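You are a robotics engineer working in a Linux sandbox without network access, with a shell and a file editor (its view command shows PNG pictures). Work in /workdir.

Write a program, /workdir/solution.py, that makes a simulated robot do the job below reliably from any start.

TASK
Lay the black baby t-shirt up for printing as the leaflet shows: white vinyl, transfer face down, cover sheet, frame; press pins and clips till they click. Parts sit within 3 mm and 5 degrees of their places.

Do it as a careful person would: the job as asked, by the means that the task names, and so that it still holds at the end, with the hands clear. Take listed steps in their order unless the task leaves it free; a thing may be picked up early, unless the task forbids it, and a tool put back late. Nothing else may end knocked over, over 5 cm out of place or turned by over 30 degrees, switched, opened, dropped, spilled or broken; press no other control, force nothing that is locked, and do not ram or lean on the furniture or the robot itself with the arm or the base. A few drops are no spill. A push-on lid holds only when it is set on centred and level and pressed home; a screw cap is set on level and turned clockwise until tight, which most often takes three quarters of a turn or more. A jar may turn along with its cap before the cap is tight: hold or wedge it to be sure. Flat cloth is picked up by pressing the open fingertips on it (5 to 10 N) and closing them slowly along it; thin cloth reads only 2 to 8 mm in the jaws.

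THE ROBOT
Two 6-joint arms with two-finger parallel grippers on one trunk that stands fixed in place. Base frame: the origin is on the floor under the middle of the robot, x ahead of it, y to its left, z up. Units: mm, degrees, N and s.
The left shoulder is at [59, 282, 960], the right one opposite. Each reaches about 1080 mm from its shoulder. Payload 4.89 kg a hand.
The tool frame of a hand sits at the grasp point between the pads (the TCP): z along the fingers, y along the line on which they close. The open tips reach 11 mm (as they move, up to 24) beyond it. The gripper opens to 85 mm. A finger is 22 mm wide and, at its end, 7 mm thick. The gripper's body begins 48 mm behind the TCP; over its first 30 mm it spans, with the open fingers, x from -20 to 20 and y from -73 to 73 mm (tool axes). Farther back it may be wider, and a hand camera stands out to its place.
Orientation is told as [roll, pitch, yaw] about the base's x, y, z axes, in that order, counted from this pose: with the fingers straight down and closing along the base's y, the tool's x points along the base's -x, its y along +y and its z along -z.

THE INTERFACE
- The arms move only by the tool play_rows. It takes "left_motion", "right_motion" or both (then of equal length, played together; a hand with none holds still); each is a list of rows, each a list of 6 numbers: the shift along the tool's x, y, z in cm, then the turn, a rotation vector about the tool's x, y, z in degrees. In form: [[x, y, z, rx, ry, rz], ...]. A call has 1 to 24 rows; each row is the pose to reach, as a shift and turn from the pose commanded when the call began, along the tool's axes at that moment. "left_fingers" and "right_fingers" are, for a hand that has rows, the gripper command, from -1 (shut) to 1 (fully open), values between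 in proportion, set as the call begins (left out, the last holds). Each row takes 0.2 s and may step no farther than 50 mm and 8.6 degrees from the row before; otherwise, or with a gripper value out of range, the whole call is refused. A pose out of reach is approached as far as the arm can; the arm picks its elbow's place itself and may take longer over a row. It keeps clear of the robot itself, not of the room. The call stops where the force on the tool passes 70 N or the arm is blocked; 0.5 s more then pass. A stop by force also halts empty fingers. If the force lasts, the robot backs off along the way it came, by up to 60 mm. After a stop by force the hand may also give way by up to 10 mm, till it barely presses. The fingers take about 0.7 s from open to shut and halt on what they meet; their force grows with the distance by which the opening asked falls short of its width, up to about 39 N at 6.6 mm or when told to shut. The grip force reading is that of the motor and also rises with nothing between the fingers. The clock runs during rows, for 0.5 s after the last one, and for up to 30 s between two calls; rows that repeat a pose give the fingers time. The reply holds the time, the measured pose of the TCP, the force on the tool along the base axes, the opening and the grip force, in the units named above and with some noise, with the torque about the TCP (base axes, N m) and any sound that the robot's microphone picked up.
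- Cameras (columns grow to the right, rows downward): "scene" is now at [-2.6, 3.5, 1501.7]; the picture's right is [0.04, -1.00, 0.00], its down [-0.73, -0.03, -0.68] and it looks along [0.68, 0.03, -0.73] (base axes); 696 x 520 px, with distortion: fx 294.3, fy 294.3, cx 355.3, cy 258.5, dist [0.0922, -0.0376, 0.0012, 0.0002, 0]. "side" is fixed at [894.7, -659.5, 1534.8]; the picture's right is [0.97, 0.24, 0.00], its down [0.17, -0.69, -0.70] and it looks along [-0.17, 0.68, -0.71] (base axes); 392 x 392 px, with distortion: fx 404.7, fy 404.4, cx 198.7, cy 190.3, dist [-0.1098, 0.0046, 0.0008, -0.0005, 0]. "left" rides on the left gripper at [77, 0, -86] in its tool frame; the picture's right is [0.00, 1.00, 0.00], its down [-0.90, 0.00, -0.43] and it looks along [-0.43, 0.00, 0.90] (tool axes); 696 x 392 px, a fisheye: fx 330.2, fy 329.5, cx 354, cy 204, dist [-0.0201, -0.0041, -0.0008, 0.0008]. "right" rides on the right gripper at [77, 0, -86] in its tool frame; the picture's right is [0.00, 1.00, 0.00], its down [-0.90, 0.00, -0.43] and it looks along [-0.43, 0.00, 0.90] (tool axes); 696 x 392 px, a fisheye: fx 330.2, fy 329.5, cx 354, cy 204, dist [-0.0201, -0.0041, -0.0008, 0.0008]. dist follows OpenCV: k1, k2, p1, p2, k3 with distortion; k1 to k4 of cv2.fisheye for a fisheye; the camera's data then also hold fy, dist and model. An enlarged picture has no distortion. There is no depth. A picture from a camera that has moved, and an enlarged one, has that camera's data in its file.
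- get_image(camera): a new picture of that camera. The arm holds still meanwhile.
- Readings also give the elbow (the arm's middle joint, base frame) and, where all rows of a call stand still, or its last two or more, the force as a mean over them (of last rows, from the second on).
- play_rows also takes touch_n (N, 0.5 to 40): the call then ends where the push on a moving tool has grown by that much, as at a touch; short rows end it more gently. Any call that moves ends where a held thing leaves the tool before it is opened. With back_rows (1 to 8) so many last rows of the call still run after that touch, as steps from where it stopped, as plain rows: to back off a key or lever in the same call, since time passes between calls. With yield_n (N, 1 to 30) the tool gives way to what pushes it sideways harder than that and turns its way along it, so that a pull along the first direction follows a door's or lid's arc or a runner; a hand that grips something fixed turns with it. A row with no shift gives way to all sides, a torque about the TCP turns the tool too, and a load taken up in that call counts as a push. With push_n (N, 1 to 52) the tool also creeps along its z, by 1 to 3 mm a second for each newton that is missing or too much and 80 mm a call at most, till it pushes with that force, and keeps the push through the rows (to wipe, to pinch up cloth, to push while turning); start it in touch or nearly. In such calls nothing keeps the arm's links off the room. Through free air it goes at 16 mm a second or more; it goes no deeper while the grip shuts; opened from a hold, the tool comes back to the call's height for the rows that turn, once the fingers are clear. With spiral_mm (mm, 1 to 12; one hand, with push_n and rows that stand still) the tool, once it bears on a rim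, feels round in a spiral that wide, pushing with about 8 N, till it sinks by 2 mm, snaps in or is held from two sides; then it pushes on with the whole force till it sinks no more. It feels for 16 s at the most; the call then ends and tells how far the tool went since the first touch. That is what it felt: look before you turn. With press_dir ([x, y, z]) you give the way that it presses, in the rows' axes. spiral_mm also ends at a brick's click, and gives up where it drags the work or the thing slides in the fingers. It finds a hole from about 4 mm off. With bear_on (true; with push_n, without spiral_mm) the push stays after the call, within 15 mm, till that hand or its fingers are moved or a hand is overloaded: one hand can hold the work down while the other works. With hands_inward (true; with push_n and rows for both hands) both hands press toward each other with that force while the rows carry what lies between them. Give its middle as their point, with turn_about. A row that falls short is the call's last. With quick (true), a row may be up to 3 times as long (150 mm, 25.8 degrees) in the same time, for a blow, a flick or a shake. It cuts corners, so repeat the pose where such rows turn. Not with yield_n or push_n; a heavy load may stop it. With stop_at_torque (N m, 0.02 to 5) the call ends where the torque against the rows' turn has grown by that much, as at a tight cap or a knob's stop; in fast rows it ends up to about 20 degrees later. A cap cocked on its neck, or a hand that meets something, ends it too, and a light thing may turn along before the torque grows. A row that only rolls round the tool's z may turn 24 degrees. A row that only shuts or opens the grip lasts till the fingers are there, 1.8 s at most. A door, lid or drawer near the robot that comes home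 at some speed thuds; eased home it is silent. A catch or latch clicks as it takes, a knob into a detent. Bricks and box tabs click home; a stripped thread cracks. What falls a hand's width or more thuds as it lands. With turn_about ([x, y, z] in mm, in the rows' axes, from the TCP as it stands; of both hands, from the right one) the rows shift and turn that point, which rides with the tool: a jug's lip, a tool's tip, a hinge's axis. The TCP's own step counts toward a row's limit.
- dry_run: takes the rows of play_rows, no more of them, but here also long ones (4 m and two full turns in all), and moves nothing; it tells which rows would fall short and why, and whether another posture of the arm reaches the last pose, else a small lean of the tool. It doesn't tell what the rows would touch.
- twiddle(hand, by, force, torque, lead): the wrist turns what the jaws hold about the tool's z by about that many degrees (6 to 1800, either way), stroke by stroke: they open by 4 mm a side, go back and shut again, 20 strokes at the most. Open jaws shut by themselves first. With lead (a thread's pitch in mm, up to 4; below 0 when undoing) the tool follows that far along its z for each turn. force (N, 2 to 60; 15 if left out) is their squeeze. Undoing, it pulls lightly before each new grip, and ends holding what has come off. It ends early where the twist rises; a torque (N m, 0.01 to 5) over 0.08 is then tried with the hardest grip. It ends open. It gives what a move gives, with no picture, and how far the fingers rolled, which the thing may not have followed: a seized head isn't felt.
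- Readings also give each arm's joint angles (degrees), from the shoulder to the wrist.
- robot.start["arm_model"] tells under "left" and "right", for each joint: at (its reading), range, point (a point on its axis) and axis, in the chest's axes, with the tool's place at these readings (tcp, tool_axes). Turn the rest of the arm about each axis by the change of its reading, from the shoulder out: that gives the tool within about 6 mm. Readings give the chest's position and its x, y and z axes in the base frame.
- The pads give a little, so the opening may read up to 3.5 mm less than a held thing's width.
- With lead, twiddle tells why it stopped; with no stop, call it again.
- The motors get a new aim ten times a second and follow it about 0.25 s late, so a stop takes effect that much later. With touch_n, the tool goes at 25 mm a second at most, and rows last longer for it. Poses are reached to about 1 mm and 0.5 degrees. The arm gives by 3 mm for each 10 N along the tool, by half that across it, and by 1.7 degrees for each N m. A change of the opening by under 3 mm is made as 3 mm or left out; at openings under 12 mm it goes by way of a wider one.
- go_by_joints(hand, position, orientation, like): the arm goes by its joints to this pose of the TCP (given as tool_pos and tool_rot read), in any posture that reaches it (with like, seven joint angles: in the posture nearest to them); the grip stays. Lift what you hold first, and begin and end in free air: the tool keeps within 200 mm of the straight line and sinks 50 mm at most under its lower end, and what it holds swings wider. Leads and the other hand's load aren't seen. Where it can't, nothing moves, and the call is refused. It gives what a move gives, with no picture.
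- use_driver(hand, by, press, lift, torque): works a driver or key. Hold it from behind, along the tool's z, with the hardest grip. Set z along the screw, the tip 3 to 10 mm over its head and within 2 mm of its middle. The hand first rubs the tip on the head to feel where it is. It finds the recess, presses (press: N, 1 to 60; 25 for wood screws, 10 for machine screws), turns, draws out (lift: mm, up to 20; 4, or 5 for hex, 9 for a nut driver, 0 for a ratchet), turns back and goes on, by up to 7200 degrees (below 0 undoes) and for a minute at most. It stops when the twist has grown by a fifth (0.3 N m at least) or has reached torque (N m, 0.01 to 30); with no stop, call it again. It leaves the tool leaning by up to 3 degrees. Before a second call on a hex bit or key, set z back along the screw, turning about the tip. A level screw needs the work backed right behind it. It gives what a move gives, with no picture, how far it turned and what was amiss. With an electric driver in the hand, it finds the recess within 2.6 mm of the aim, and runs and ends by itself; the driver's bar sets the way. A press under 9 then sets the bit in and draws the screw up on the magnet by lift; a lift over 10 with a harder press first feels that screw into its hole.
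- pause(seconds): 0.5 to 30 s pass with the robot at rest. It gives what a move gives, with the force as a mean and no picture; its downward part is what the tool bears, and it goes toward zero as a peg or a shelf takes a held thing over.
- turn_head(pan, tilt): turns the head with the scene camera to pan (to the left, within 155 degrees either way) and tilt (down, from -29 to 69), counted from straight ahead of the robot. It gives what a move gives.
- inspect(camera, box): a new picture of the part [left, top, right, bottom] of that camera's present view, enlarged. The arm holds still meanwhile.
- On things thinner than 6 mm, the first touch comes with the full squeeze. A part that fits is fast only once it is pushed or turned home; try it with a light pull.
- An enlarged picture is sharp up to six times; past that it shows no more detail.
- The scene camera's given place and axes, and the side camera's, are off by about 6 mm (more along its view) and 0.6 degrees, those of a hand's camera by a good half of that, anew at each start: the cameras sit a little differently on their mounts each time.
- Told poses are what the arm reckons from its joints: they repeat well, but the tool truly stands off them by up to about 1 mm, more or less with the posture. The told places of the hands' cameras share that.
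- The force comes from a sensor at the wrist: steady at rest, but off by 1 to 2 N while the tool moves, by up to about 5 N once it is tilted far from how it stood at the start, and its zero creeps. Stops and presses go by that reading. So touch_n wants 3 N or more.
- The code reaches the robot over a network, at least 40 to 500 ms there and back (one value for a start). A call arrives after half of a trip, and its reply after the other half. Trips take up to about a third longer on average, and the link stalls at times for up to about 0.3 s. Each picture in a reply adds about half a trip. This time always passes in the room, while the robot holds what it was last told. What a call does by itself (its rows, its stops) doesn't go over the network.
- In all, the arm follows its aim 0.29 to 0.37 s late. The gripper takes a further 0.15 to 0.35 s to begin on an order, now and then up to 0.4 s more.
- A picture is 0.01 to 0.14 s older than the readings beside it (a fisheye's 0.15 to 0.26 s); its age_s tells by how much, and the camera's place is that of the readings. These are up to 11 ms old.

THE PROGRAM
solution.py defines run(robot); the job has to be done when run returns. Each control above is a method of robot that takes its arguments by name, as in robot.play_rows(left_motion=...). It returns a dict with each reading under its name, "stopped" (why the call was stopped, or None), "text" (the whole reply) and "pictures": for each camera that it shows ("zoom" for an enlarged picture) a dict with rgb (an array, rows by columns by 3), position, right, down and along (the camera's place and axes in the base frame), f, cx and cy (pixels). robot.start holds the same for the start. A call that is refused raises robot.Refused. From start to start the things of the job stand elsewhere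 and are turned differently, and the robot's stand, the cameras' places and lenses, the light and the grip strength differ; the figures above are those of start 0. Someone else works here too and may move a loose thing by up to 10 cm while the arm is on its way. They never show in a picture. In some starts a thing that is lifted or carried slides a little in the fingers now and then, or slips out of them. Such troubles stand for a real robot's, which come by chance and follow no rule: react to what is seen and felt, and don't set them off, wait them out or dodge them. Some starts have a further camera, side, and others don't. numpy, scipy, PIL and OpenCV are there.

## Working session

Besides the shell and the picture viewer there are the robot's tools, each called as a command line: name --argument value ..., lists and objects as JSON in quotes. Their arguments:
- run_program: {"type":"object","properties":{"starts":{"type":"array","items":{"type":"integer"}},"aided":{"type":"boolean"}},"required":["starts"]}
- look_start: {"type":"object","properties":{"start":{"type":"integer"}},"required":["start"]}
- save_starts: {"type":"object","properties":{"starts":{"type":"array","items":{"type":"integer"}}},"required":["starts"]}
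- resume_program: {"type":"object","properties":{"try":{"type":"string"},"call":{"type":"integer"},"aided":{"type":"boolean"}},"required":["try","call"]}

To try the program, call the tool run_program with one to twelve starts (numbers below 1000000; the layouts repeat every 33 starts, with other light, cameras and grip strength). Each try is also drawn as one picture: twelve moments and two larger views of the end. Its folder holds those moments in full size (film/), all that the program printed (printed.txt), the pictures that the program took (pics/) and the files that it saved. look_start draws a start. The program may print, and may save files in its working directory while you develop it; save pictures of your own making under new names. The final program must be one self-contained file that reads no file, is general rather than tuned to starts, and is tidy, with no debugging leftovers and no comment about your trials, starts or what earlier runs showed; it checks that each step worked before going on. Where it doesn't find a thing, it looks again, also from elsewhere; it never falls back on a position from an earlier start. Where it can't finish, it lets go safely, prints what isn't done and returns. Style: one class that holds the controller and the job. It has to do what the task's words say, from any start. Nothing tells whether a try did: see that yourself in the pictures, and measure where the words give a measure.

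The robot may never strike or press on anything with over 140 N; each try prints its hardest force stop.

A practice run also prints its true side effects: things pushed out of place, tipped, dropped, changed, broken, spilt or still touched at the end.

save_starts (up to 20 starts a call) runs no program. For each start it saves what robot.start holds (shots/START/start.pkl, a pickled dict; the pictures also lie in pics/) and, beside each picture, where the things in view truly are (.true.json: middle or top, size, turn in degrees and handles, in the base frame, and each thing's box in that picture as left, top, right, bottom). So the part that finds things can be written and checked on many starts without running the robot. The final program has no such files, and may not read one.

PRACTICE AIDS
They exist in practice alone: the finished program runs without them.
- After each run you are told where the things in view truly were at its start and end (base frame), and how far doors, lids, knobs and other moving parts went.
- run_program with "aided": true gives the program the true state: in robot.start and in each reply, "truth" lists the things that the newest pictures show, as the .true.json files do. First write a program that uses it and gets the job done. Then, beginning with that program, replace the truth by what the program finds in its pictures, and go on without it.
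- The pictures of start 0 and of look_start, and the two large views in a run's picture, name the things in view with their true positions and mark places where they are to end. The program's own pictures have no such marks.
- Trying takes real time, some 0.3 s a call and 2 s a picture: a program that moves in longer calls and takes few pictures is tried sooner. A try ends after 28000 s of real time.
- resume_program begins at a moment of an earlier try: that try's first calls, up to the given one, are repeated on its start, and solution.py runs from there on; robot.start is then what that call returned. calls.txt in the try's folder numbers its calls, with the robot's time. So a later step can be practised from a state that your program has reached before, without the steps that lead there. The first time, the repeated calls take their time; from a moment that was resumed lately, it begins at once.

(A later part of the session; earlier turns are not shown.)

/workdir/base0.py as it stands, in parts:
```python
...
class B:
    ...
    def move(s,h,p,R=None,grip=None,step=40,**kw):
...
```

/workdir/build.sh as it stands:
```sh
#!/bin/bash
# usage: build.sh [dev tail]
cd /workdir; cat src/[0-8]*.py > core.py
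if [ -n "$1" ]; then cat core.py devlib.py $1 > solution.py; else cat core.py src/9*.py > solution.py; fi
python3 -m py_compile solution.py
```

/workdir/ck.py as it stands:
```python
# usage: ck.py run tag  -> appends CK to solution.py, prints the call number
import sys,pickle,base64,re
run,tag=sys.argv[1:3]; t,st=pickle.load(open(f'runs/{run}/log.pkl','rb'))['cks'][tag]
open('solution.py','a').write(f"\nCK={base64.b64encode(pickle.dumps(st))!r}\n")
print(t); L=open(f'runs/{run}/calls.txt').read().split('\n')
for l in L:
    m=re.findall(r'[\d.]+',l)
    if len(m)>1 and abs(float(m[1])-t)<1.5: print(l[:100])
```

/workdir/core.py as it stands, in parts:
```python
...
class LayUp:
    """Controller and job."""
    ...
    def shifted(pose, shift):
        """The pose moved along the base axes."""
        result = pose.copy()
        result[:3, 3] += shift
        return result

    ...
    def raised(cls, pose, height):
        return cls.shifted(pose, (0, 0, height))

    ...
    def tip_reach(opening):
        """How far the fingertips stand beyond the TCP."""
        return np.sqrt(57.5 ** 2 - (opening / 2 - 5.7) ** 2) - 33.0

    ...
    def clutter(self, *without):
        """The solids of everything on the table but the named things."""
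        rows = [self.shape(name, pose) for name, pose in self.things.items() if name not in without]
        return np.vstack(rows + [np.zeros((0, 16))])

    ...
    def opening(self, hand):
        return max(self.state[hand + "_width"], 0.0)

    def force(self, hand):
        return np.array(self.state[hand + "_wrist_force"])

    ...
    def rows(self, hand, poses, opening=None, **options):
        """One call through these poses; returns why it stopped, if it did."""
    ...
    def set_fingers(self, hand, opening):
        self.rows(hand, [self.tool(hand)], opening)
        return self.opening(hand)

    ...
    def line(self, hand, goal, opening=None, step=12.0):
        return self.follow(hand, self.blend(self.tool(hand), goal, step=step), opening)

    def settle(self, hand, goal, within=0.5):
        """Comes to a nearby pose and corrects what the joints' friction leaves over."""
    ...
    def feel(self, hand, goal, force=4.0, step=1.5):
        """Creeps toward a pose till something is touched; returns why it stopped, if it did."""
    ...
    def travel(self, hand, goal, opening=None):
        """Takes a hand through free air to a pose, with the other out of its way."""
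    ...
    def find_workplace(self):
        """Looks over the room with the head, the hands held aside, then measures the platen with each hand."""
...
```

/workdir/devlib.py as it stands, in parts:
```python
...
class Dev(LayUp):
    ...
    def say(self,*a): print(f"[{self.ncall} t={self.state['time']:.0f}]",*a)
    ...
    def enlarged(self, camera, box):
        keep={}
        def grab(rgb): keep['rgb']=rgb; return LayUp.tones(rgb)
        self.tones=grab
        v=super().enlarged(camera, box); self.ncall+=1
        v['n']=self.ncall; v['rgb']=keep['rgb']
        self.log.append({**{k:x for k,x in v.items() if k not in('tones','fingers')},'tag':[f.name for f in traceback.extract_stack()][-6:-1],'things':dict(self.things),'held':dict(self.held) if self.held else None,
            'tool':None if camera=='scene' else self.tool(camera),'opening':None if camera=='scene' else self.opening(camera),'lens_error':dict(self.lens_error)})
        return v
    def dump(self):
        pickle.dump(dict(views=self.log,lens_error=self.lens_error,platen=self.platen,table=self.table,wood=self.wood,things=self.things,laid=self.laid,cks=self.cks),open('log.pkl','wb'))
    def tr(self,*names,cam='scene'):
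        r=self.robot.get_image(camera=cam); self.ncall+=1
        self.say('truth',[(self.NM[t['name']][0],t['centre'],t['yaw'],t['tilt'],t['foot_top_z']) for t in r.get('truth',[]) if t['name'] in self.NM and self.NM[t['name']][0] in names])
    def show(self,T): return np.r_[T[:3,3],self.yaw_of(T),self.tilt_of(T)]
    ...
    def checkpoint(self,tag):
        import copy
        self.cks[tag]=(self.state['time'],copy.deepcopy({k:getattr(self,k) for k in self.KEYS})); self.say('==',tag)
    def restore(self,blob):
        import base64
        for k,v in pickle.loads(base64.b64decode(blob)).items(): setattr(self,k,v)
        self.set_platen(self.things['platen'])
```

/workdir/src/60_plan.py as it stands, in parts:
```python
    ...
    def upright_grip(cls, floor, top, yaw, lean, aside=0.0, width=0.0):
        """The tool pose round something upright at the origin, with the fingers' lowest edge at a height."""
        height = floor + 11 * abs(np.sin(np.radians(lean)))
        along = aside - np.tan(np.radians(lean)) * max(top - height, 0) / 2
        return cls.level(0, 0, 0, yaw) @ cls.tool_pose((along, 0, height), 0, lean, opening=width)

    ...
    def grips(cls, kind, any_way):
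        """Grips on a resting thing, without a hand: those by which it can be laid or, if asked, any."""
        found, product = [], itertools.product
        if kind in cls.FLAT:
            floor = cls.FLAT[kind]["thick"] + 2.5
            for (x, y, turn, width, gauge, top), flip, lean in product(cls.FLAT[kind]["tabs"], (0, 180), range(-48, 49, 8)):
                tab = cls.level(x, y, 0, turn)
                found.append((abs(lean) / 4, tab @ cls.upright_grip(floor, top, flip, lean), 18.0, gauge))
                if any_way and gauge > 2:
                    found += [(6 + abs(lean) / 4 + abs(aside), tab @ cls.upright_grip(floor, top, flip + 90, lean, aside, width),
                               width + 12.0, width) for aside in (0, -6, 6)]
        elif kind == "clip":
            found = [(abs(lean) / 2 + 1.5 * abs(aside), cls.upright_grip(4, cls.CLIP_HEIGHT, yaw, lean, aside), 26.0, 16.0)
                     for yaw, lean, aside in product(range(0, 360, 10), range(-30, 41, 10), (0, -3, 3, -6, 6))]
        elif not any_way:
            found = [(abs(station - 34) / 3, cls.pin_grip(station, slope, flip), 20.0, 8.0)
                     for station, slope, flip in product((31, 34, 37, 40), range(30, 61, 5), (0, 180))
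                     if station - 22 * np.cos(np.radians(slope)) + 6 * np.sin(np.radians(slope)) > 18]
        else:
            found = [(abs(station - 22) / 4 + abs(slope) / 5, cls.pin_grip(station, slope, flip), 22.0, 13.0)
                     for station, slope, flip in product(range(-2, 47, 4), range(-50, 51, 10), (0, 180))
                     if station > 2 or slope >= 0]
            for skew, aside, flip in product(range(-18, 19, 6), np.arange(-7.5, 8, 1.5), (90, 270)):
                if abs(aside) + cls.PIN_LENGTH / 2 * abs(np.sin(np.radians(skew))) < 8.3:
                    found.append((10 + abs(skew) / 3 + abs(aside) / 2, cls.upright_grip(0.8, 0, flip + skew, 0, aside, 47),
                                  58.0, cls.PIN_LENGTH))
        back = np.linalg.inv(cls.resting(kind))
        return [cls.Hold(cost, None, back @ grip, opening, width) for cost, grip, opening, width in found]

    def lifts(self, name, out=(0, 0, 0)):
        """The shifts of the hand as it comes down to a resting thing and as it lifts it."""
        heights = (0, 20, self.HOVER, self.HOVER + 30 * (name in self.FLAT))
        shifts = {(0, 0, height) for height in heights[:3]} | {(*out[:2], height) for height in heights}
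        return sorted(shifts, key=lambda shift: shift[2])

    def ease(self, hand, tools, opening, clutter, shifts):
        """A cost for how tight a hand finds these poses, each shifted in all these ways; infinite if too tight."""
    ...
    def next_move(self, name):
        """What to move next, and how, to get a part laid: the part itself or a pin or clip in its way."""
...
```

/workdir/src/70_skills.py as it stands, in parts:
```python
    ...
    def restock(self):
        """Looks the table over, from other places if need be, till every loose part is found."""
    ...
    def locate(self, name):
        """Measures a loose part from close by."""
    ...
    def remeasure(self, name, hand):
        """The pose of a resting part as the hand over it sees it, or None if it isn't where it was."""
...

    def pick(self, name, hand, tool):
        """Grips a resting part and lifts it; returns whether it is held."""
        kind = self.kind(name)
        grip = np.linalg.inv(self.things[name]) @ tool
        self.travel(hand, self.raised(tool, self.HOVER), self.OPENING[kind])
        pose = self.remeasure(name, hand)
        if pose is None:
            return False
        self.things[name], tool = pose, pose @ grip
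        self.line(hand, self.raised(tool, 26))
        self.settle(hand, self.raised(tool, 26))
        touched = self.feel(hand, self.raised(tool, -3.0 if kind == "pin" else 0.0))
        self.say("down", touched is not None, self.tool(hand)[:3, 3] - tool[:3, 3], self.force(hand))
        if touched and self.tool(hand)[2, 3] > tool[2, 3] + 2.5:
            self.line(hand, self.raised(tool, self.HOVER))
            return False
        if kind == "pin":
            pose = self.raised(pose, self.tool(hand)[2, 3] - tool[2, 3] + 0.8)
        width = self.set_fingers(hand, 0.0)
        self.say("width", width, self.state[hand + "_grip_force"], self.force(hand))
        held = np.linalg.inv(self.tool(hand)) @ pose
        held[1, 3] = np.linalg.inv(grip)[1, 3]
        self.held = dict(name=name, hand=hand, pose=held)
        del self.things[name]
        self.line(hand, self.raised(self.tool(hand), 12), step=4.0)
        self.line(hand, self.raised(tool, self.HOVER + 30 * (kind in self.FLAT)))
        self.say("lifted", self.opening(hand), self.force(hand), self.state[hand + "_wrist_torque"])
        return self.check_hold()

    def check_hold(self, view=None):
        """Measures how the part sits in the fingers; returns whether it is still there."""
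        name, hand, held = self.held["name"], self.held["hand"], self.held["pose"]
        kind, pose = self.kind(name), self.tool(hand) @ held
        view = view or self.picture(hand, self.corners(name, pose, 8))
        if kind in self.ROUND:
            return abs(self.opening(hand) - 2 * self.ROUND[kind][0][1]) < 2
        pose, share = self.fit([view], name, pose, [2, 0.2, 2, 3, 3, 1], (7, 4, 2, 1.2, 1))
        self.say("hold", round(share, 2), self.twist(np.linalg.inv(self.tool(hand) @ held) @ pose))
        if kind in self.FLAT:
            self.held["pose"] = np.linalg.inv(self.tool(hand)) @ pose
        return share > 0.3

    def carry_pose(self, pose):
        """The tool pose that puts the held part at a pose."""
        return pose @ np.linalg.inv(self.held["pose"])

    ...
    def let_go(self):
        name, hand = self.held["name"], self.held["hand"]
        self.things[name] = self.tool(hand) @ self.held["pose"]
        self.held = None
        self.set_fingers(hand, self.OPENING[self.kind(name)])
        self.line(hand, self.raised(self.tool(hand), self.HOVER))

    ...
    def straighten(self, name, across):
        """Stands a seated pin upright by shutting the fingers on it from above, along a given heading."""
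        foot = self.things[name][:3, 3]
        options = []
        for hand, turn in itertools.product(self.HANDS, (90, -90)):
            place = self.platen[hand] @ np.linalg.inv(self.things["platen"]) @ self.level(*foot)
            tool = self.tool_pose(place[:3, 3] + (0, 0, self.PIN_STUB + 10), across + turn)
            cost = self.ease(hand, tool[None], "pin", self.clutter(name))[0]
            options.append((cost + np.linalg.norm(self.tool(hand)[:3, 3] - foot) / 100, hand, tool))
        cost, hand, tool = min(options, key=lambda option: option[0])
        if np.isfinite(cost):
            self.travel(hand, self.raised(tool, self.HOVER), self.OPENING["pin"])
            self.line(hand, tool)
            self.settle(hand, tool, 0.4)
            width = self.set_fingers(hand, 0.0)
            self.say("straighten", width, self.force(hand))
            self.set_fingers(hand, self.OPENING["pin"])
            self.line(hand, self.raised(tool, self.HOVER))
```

View /workdir/v/m.png

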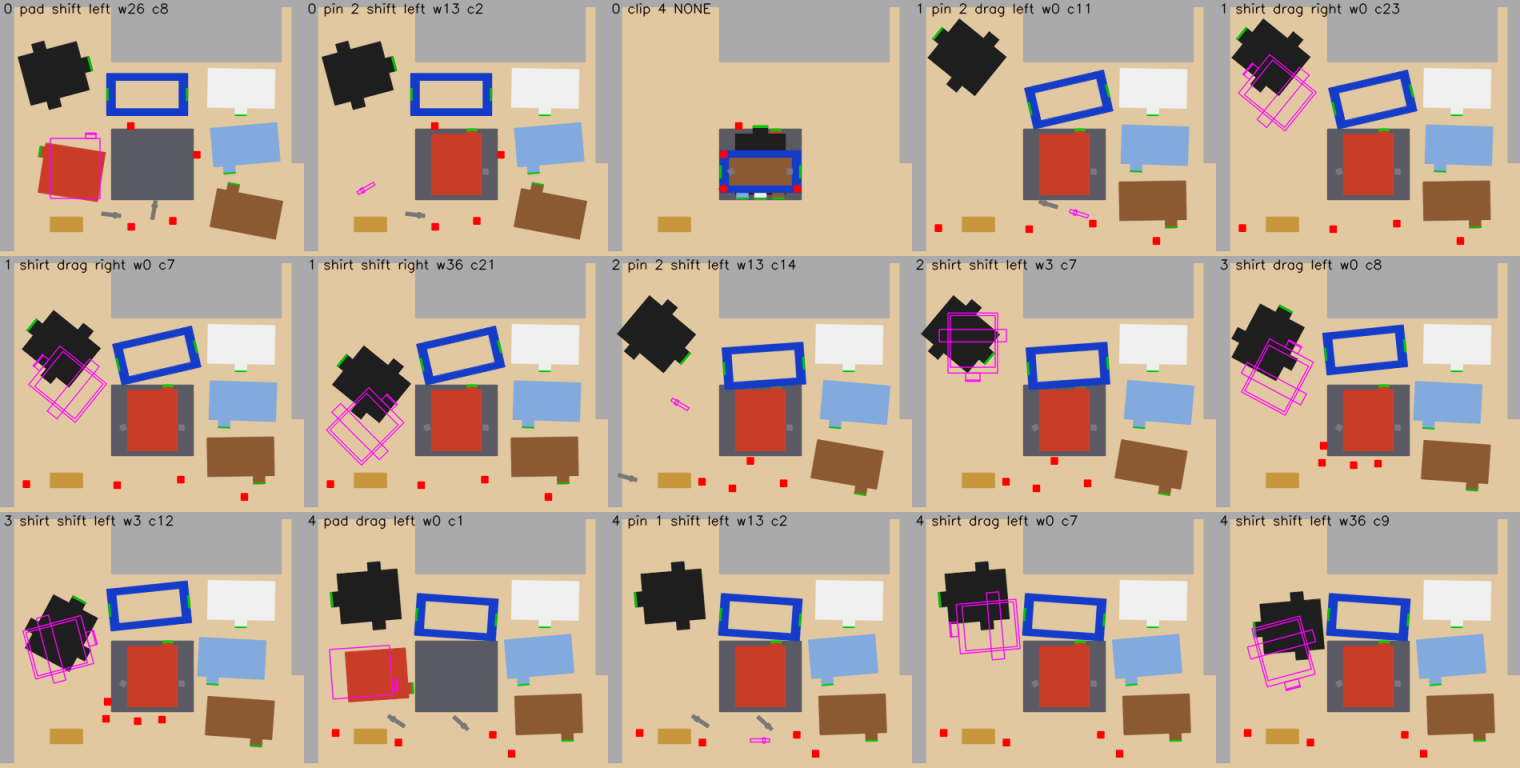

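```bash
cd /workdir && python3 - <<'E'
s=open('src/60_plan.py').read()
s=s.replace('''            found = [(abs(lean) / 2 + 1.5 * abs(aside), cls.upright_grip(4, cls.CLIP_HEIGHT, yaw, lean, aside), 26.0, 16.0)
                     for yaw, lean, aside in product(range(0, 360, 10), range(-30, 41, 10), (0, -3, 3, -6, 6))]''',
'''            found = [(abs(lean) / 2 + 1.5 * abs(aside) + floor - 4,
                      cls.upright_grip(floor, cls.CLIP_HEIGHT, yaw, lean, aside), 26.0, 16.0)
                     for yaw, lean, aside, floor in product(range(0, 360, 10), range(-30, 41, 10), (0, -3, 3, -6, 6),
                                                            (4, 10) if any_way else (4,))
                     if floor + 11 * abs(np.sin(np.radians(lean))) < 14]''')
open('src/60_plan.py','w').write(s)
s=open('src/70_skills.py').read()
i=s.index('    def pick(self'); j=s.index('    def check_hold')
s=s[:i]+'''    def come_over(self, name, hold):
        """Brings a hand down to just over its hold on a resting thing; returns that hold's pose, or None."""
        self.travel(hold.hand, self.raised(self.things[name] @ hold.grip, self.HOVER), hold.opening)
        pose = self.remeasure(name, hold.hand)
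        if pose is None:
            return None
        self.things[name], tool = pose, pose @ hold.grip
        self.line(hold.hand, self.raised(tool, 26))
        self.settle(hold.hand, self.raised(tool, 26))
        return tool

    def pick(self, name, move):
        """Grips a resting part and lifts it; returns whether it is held."""
        hold, hand, kind = move.hold, move.hold.hand, self.kind(name)
        tool = self.come_over(name, hold)
        if tool is None:
            return False
        pose = self.things[name]
        slack = (self.tip_reach(hold.opening) - self.tip_reach(hold.width)) * tool[2, 2]
        touched = self.feel(hand, self.raised(tool, -3.5 - slack if kind == "pin" else 0.0))
        self.say("down", touched is not None, self.tool(hand)[:3, 3] - tool[:3, 3], self.force(hand))
        if touched and self.tool(hand)[2, 3] > tool[2, 3] + 2.5:
            self.line(hand, self.raised(tool, self.HOVER))
            return False
        if kind == "pin":
            pose = self.raised(pose, self.tool(hand)[2, 3] - tool[2, 3] + 0.8 + slack)
            if slack > 1:
                self.rows(hand, [self.raised(self.tool(hand), slack + 0.5)] * 2)
        width = self.set_fingers(hand, hold.width - 4 if hold.width > 20 else 0.0)
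        self.say("width", width, self.state[hand + "_grip_force"], self.force(hand))
        held = np.linalg.inv(self.tool(hand)) @ pose
        held[1, 3] = np.linalg.inv(hold.grip)[1, 3]
        self.held = dict(name=name, hand=hand, pose=held, hold=hold)
        del self.things[name]
        if not self.gripping():
            self.let_go()
            return False
        start = self.tool(hand)
        if np.any(move.out):
            self.line(hand, self.raised(start, 3), step=2.0)
            self.line(hand, self.shifted(start, move.out + (0, 0, 3)), step=3.0)
        start = self.shifted(start, move.out)
        self.line(hand, self.raised(start, 14), step=4.0)
        self.line(hand, self.raised(start, self.lifts(name)[-1][2]))
        self.say("lifted", self.opening(hand), self.force(hand), self.state[hand + "_wrist_torque"])
        return self.check_hold()

    def gripping(self):
        """Whether the fingers' opening fits the hold."""
        width = self.held["hold"].width
        return max(0.6 * width - 1, width - 7) < self.opening(self.held["hand"]) + 0.3 < width + 3

    def set_down(self, goal):
        """Puts the held thing on the table."""
        name, hand = self.held["name"], self.held["hand"]
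        tool = self.carry_pose(goal)
        self.travel(hand, self.raised(tool, self.lifts(name)[-1][2]))
        self.line(hand, self.raised(tool, 24))
        self.feel(hand, self.raised(tool, -4))
        self.say("set down", self.tool(hand)[:3, 3] - tool[:3, 3])
        self.let_go()
        self.things[name] = goal

    def drag(self, name, move):
        """Presses the fingertips on a thing and draws it along the table."""
        hand, shift = move.hold.hand, move.goal[:3, 3] - self.things[name][:3, 3]
        tool = self.come_over(name, move.hold)
        if tool is None:
            return
        zero = self.force(hand)[2]
        if self.feel(hand, self.raised(tool, -5)) and self.tool(hand)[2, 3] < tool[2, 3] + 3:
            for _ in range(6):
                missing = 10 - (self.force(hand)[2] - zero)
                if missing < 2:
                    break
                self.rows(hand, [self.raised(self.tool(hand), -0.3 * missing)] * 2)
            self.say("drag", self.tool(hand)[2, 3] - tool[2, 3], self.force(hand))
            self.line(hand, self.shifted(self.tool(hand), shift), step=4.0)
            self.say("dragged", self.force(hand))
            self.things[name] = self.shifted(self.things[name], shift)
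        self.line(hand, self.raised(self.tool(hand), self.HOVER))

'''+s[j:]
s=s.replace('''            return abs(self.opening(hand) - 2 * self.ROUND[kind][0][1]) < 2
''','''            return self.gripping()
''')
s=s.replace('''        self.things[name] = self.tool(hand) @ self.held["pose"]
        self.held = None
        self.set_fingers(hand, self.OPENING[self.kind(name)])
''','''        self.things[name] = self.tool(hand) @ self.held["pose"]
        self.set_fingers(hand, self.held["hold"].opening)
        self.held = None
''')
s=s.replace('''self.ease(hand, tool[None], "pin", self.clutter(name))[0]''','''self.ease(hand, tool[None], 20.0, self.clutter(name), self.lifts(name))[0]''').replace('self.OPENING["pin"]','20.0')
open('src/70_skills.py','w').write(s)
s=open('devlib.py').read()
s=s.replace("'held':dict(self.held) if self.held else None","'held':{k:x for k,x in self.held.items() if k!='hold'} if self.held else None")
open('devlib.py','w').write(s)
E
cat > d3.py <<'E'
def run(robot):
    J=Dev(robot)
    try:
        if CK: J.restore(CK)
        else: J.find_workplace(); J.restock()
        for name in ORDER:
            if name in J.laid: continue
            for step in range(8):
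                J.checkpoint(f'{name}.{step}')
                J.locate(name)
                n,m=J.next_move(name)
                if m is None: J.say('no plan',name); return
                if n!=name: J.locate(n)
                J.say(n,m.how,m.hold.hand,'lean',np.degrees(np.arcsin((J.things[n]@m.hold.grip)[2,0])).round(),'w',m.hold.width,'out',m.out,'goal',J.show(m.goal))
                if m.how=='drag': J.drag(n,m); continue
                if not J.pick(n,m): J.say('pick failed'); return
                if m.how=='shift': J.set_down(m.goal); continue
                J.tr(J.kind(name),cam=m.hold.hand)
                (J.lay_flat if name in J.FLAT else J.push_home)(m.goal); J.laid.append(name)
                J.tr(J.kind(name),cam=m.hold.hand)
                break
        J.checkpoint('end')
    finally:
        J.dump(); print('cpu',time.process_time(),'wall',time.time()-J.t0)
ORDER=LayUp.PARTS[:7]
E
./build.sh d3.py && python3 ck.py 018_start18 end
```

```text
448.3
223 448.3 s play_rows
224 448.5 s get_image
```

resume_program --try "018_start18" --call 224 --aided true

```text
start 18: the program ran to its end; ended at 562 s after 48 calls; force stops 0; side effects: none; picture: runs/020_start18/film.png
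truly, at the start (base frame, mm): silicone pad middle [783.0, 159.0, 732.0], turned -90.0 degrees; black baby t-shirt middle [988.0, 144.0, 735.0], turned -92.0 degrees; white vinyl sheet middle [836.0, -322.0, 729.0], turned -88.0 degrees; sunrise transfer card middle [980.0, -322.0, 729.0], turned -91.0 degrees; brown cover sheet middle [689.0, -321.0, 729.0], turned -95.0 degrees; hold-down frame middle [959.0, -96.0, 732.0], turned -76.0 degrees; register pin middle [674.0, -10.0, 726.0], turned 69.0 degrees; register pin middle [611.0, -197.0, 726.0], turned -145.0 degrees; push clip middle [823.0, 33.0, 729.0], turned -54.0 degrees; push clip middle [626.0, -62.0, 729.0], turned -124.0 degrees; push clip middle [849.0, -212.0, 729.0], turned 63.0 degrees; push clip middle [686.0, 42.0, 729.0], turned -9.0 degrees; microfibre cloth middle [782.0, 452.0, 903.0], its own corners [[658.0, 322.0, 903.0], [902.0, 326.0, 904.0], [900.0, 573.0, 903.0], [657.0, 569.0, 904.0]], 100% lying open; pin block middle [650.0, 115.0, 727.0], turned -90.0 degrees; sponge middle [960.0, 340.0, 916.0]; grooved post middle [900.0, -532.0, 802.0], turned -90.0 degrees
truly, at the end (base frame, mm): silicone pad middle [806.0, -101.0, 755.0], turned -90.0 degrees; black baby t-shirt middle [810.0, -101.0, 764.0], turned -90.0 degrees; white vinyl sheet middle [836.0, -322.0, 729.0], turned -88.0 degrees; sunrise transfer card middle [980.0, -322.0, 729.0], turned -91.0 degrees; brown cover sheet middle [689.0, -321.0, 729.0], turned -95.0 degrees; hold-down frame middle [959.0, -96.0, 732.0], turned -76.0 degrees; register pin middle [782.0, -173.0, 756.0], turned -91.0 degrees; register pin middle [782.0, -27.0, 756.0], turned -138.0 degrees; push clip middle [823.0, 33.0, 729.0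], turned -54.0 degrees; push clip middle [626.0, -62.0, 729.0], turned -124.0 degrees; push clip middle [849.0, -212.0, 729.0], turned 63.0 degrees; push clip middle [686.0, 42.0, 729.0], turned -9.0 degrees; grooved post middle [900.0, -532.0, 802.0], turned -90.0 degrees; grooved post middle [962.0, -532.0, 802.0], turned -90.0 degrees; grooved post middle [1024.0, -532.0, 802.0], turned -90.0 degrees; peg board middle [993.0, -532.0, 757.0], turned -90.0 degrees
[0 t=448] == shirt.0
[2 t=453] shirt shift left lean 0.0 w 3.0 out [0. 0. 0.] goal [821.01 141.68 720.   119.96   0.  ]
[5 t=464] remeasure shirt 0.74 [ 0.22 -0.    0.07  0.    0.   -0.1 ]
[8 t=472] down False [0.41 0.29 0.4 ] [0.5 0.2 0. ]
[9 t=474] width 2.7 36.8 [0.3 0.6 0.4]
[11 t=478] lifted 2.7 [ 0.4  0.3 -1.1] [-0.04, -0.03, 0.01]
[12 t=478] hold 0.85 [-0.17  0.01 -0.99 -0.15  0.27 -0.08]
[17 t=497]    >> stopped in row 20 (left hand): TOUCH
[17 t=497] set down [ 0.32 -0.43 -1.21]
[19 t=500] == shirt.1
[21 t=504] shirt lay right lean 0.0 w 3.0 out [0. 0. 0.] goal [782.85 -99.3  747.   -90.04   0.  ]
[26 t=520] remeasure shirt 0.58 [-1.35  1.29  0.21  0.    0.    0.29]
[28 t=526] down False [-0.   -0.04 -0.31] [0.5 0.  0.8]
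[29 t=528] width 2.7 36.8 [0.5 0.1 0.8]
[31 t=532] lifted 2.7 [ 0.4 -1.  -0.9] [0.1, 0.13, -0.01]
[32 t=532] hold 0.89 [ 0.35 -0.02 -0.44  1.56 -0.4   0.26]
[33 t=532] truth [('shirt', [798.0, 127.0, 814.0], 120.0, 0, [799.0, 830.0])]
[36 t=541] hold 0.91 [ 0.13 -0.    0.05  0.33 -0.28  0.08]
[36 t=541] platen 0.97 [-0.85 -0.01  0.05 -0.    0.   -0.01]
[38 t=543] hold 0.91 [-0.02  0.01 -0.   -0.07 -0.01  0.03]
[38 t=543] platen 0.97 [-0.73  0.33  0.03  0.    0.   -0.03]
[42 t=554]    >> stopped in row 11 (right hand): TOUCH
[42 t=554] laid True [ 0.04 -0.4   9.21  0.02 -0.39 -0.04] [-0.1 -0.8  0.3]
[45 t=557] rests 0.61 [ 0.13 -0.17  7.95  0.69 -0.38  0.15]
[46 t=557] truth [('shirt', [810.0, -101.0, 764.0], -90.0, 0, [749.0, 779.0])]
[46 t=557] == vinyl.0
[48 t=562] no plan vinyl
cpu 6.174518742 wall 117.92799091339111
```

```bash
cd /workdir && ls && wc -l src/* && cat build.sh && cat src/00_head.py src/10_math.py
```

```text
__pycache__
base0.py
build.sh
cal0.py
cal1.py
ck.py
col.py
core.py
d0.pkl
d1.py
d2.py
d3.py
d4.py
devlib.py
dims.py
geo.py
lay.py
le0.pkl
mm.py
mont.py
off.py
pics
runs
shots
solution.py
src
start0
t1.py
t2.py
t3.py
t4.py
t5.py
t6.py
truths.py
v
  100 src/00_head.py
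   76 src/10_math.py
  173 src/20_body.py
  140 src/30_move.py
  299 src/40_see.py
  146 src/50_find.py
  167 src/55_spot.py
  311 src/60_plan.py
  250 src/70_skills.py
 1662 total
#!/bin/bash
# usage: build.sh [dev tail]
cd /workdir; cat src/[0-8]*.py > core.py
if [ -n "$1" ]; then cat core.py devlib.py $1 > solution.py; else cat core.py src/9*.py > solution.py; fi
python3 -m py_compile solution.py
"""Lay a baby t-shirt up on its printing platen, step by step as the leaflet shows.

Lengths are in mm and angles in degrees; a pose is a 4 x 4 matrix. The platen's own frame lies on
its top face midway between the two pin holes, with y toward the collar end. Each flat part's frame
lies on its underside, so that it coincides with the platen's in plan once the part is laid.
"""
import collections
import functools
import itertools
import re

import cv2
import numpy as np
from scipy.spatial import cKDTree
from scipy.spatial.transform import Rotation


class LayUp:
    """Controller and job."""

    # ---- The robot.
    HANDS = ("left", "right")
    SIDE = {"left": 1, "right": -1}
    DOWN = np.diag([-1.0, 1.0, -1.0, 1.0])
    LENS = np.array([[0, -0.9026, -0.4305, 77], [1, 0, 0, 0], [0, -0.4305, 0.9026, -86], [0, 0, 0, 1]])
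    SHOULDER = (60.0, 420.0, 960.0)
    UPPER_ARM, FOREARM, WRIST_ASIDE, WRIST_AHEAD, WRIST_TO_TCP = 425.0, 392.0, 134.0, 100.0, 242.0
    STRETCH_LIMIT, ROLL_LIMIT = 811.0, 168.0

    # ---- The workplace: boxes (x0, x1, y0, y1, z0, z1) about the middle of the work table's top.
    TABLE_HEIGHT = 720.0
    TABLE_FROM_PLATEN = (0.0, 108.0, 0.0, 90.0)
    TABLE_HALF = (300.0, 349.0)
    CUPBOARD = [(-305, 320, 347, 1100, 147, 186), (-295, 320, 358, 1100, -720, 150)]
    NEIGHBOURS = [(5, 135, 385, 500, 180, 214), (165, 260, 405, 535, 180, 410),
                  (-85, 320, -1100, -349, -30, 22), (-20, 230, -620, -408, 20, 140),
                  (305, 400, -1100, 1100, -720, 900)]
    LEAFLET = dict(foot=166.0, y=(-322.0, 102.0), lean=20.0, length=310.0)

    # ---- The platen and the parts.
    PLATEN_HEIGHT = 22.0
    PLATEN = (-102, 102, -70, 106)
    PIN_HOLES = ((-73.0, 0.0), (73.0, 0.0))
    POSTS = ((-92.0, -43.0), (92.0, -43.0), (-92.0, 43.0), (92.0, 43.0))
    POST_TOP, PIN_TOP = 36.0, 36.0
    PIN_LENGTH, PIN_STUB = 47.0, 11.0
    CLIP_RADIUS, CLIP_HEIGHT = 8.0, 18.0
    # plates: (x0, x1, y0, y1); holes: (x, y, r); tabs: (x, y, turn, width, gauge, top); seat: over the platen.
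    FLAT = {
        "pad": dict(plates=((-62, 62, -57, 93), (26, 52, 93, 106)), thick=4.0, holes=(),
                    tabs=((39, 104.5, 0, 26, 3.0, 23.5),), seat=0.0),
        "shirt": dict(plates=((-62, 62, -56.5, 93.5), (-84, 84, -15.5, 15.5), (-18, 18, 93.5, 114)), thick=2.5,
                      holes=((-73, 0, 4.5), (73, 0, 4.5)), tabs=((0, 112.5, 0, 36, 3.0, 30),), seat=5.0),
        "vinyl": dict(plates=((-83, 83, -48, 48), (-59, -31, -68, -48)), thick=0.8,
                      holes=((-73, 0, 4.6), (73, 0, 4.6)), tabs=((-45, -67.4, 0, 28, 1.2, 19),), seat=17.0),
        "transfer": dict(plates=((-83, 83, -48, 48), (-14, 14, -68, -48)), thick=0.8,
                         holes=((-73, 0, 4.6), (73, 0, 4.6)), tabs=((0, -67.4, 0, 28, 1.2, 19),), seat=18.0),
        "cover": dict(plates=((-83, 83, -48, 48), (31, 59, -68, -48)), thick=0.8,
                      holes=((-73, 0, 4.6), (73, 0, 4.6)), tabs=((45, -67.4, 0, 28, 1.2, 19),), seat=19.0),
        "frame": dict(plates=((-101, -80, -52, 52), (80, 101, -52, 52), (-80, 80, -52, -36), (-80, 80, 36, 52)),
                      thick=2.0, holes=tuple((x, y, 3.4) for x, y in POSTS),
                      tabs=((-99.5, 0, 90, 30, 3.0, 23), (99.5, 0, 90, 30, 3.0, 23)), seat=21.0),
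    }
    CLOTH = (-56, 56, -50, 79, 0, 12)
    PARTS = ("pad", "pin 1", "pin 2", "shirt", "vinyl", "transfer", "cover", "frame",
             "clip 1", "clip 2", "clip 3", "clip 4")
    # Round parts, as (height, radius) from the lower end.
    ROUND = {"pin": ((0, 4), (11, 4), (11, 6.5), (16, 6.5), (16, 4), (43.5, 4), (47, 1.7)),
             "clip": ((0, 8), (16.3, 8), (18, 6.4))}
    PIN_PATCHES = ((-1, (-29, 29, -9, 9)), (0, (-25, 25, -6, 6)), (1, (-23, 23, -3.5, 3.5)))
    BLOCK, BLOCK_HOLES = (-40, 40, -18, 18, 0, 14), ((-22.0, 0, 4.7), (22.0, 0, 4.7))
    CLIP_SEAT = 23.0
    HOVER, DRAG_STEP = 50.0, 90.0
    SEARCH = ((0, 0), (1.3, 0), (-1.3, 0), (0, 1.3), (0, -1.3), (2, 2), (-2, 2), (-2, -2), (2, -2))
    # A hold: the tool's pose in the thing's frame, the opening to come with and the width held.
    Hold = collections.namedtuple("Hold", "cost hand grip opening width")
    # A move: "lay" a part in its place, "shift" it on the table or "drag" it; out clears the platen first.
    Move = collections.namedtuple("Move", "how hold goal out")
    # Tones are log(red / green), log(blue / green) and log brightness; COLOURS are less the table's.
    WOOD = (0.25, -0.42, 4.8)
    COLOURS = {"table": (0.0, 0.0, 0.0), "shade": (0.02, 0.0, -0.5), "red": (0.72, -0.04, -0.45),
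               "shirt": (-0.17, 0.33, -1.25), "platen": (-0.18, 0.35, -0.5), "vinyl": (-0.33, 0.42, 0.15),
               "transfer": (-0.16, 0.29, 0.42), "cover": (0.23, -0.2, -0.48), "frame": (-0.68, 0.8, -0.6)}

    def __init__(self, robot):
        self.robot = robot
        self.state = dict(robot.start)
        self.lenses = {hand: {key: robot.start["pictures"][hand][key] for key in ("f", "cx", "cy")}
                       for hand in self.HANDS}
        self.lens_error = {hand: np.eye(4) for hand in (*self.HANDS, "scene")}
        self.wood = {}
        self.platen = {}
        self.table = None
        self.furniture = None
        self.things = {}
        self.laid = []
        self.held = None
        self.heard = ""
        self.dbg = []

    # ------------------------------------------------------------------ poses

    @staticmethod
    def pose(shift=(0, 0, 0), turn=(0, 0, 0)):
        """The pose with this position and rotation vector."""
        result = np.eye(4)
        result[:3, :3] = cv2.Rodrigues(np.radians(np.asarray(turn, float)))[0]
        result[:3, 3] = shift
        return result

    @classmethod
    def level(cls, x, y, z, yaw=0.0):
        return cls.pose((x, y, z), (0, 0, yaw))

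    @staticmethod
    def apply(pose, points):
        return np.asarray(points, float) @ pose[:3, :3].T + pose[:3, 3]

    @staticmethod
    def shifted(pose, shift):
        """The pose moved along the base axes."""
        result = pose.copy()
        result[:3, 3] += shift
        return result

    @classmethod
    def raised(cls, pose, height):
        return cls.shifted(pose, (0, 0, height))

    @staticmethod
    def twist(pose):
        """Position and rotation vector of a pose, as six numbers."""
        return np.r_[pose[:3, 3], Rotation.from_matrix(pose[:3, :3]).as_rotvec(degrees=True)]

    @staticmethod
    def yaw_of(pose):
        return np.degrees(np.arctan2(pose[1, 0] - pose[0, 1], pose[0, 0] + pose[1, 1]))

    @staticmethod
    def tilt_of(pose):
        return np.degrees(np.arccos(np.clip(pose[2, 2], -1, 1)))

    @classmethod
    def tool_pose(cls, tips, yaw, lean=0.0, roll=0.0, opening=0.0):
        """The tool pose with the fingertips at a point; lean > 0 lifts the camera's side."""
        result = cls.level(*tips, yaw) @ cls.pose(turn=(roll, lean, 0)) @ cls.DOWN
        return result @ cls.pose((0, 0, -cls.tip_reach(opening)))

    @staticmethod
    def tip_reach(opening):
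        """How far the fingertips stand beyond the TCP."""
        return np.sqrt(57.5 ** 2 - (opening / 2 - 5.7) ** 2) - 33.0

    @classmethod
    def blend(cls, start, end, long_way=False, step=12.0):
        """Poses from start (left out) to end; the yaw and the lean within it change evenly."""
        parts = []
        for pose in (start, end):
            upright = pose @ cls.DOWN
            yaw = cls.yaw_of(upright)
            parts.append((yaw, cls.twist(cls.level(0, 0, 0, -yaw) @ upright)[3:]))
        (yaw, lean), (end_yaw, end_lean) = parts
        turn = (end_yaw - yaw + 180) % 360 - 180
        if long_way:
            turn -= 360 * np.sign(turn)
        shift = end[:3, 3] - start[:3, 3]
        angle = abs(turn) + np.linalg.norm(end_lean - lean)
        count = int(max(1, np.ceil(np.linalg.norm(shift) / step), np.ceil(angle * 3 / step)))
        share = np.arange(1, count + 1)[:, None] / count
        turns = (Rotation.from_rotvec((yaw + turn * share) * [0, 0, 1], degrees=True)
                 * Rotation.from_rotvec(lean + (end_lean - lean) * share, degrees=True))
        poses = np.tile(np.eye(4), (count, 1, 1))
        poses[:, :3, :3] = turns.as_matrix() @ cls.DOWN[:3, :3]
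        poses[:, :3, 3] = start[:3, 3] + shift * share
        return poses
```

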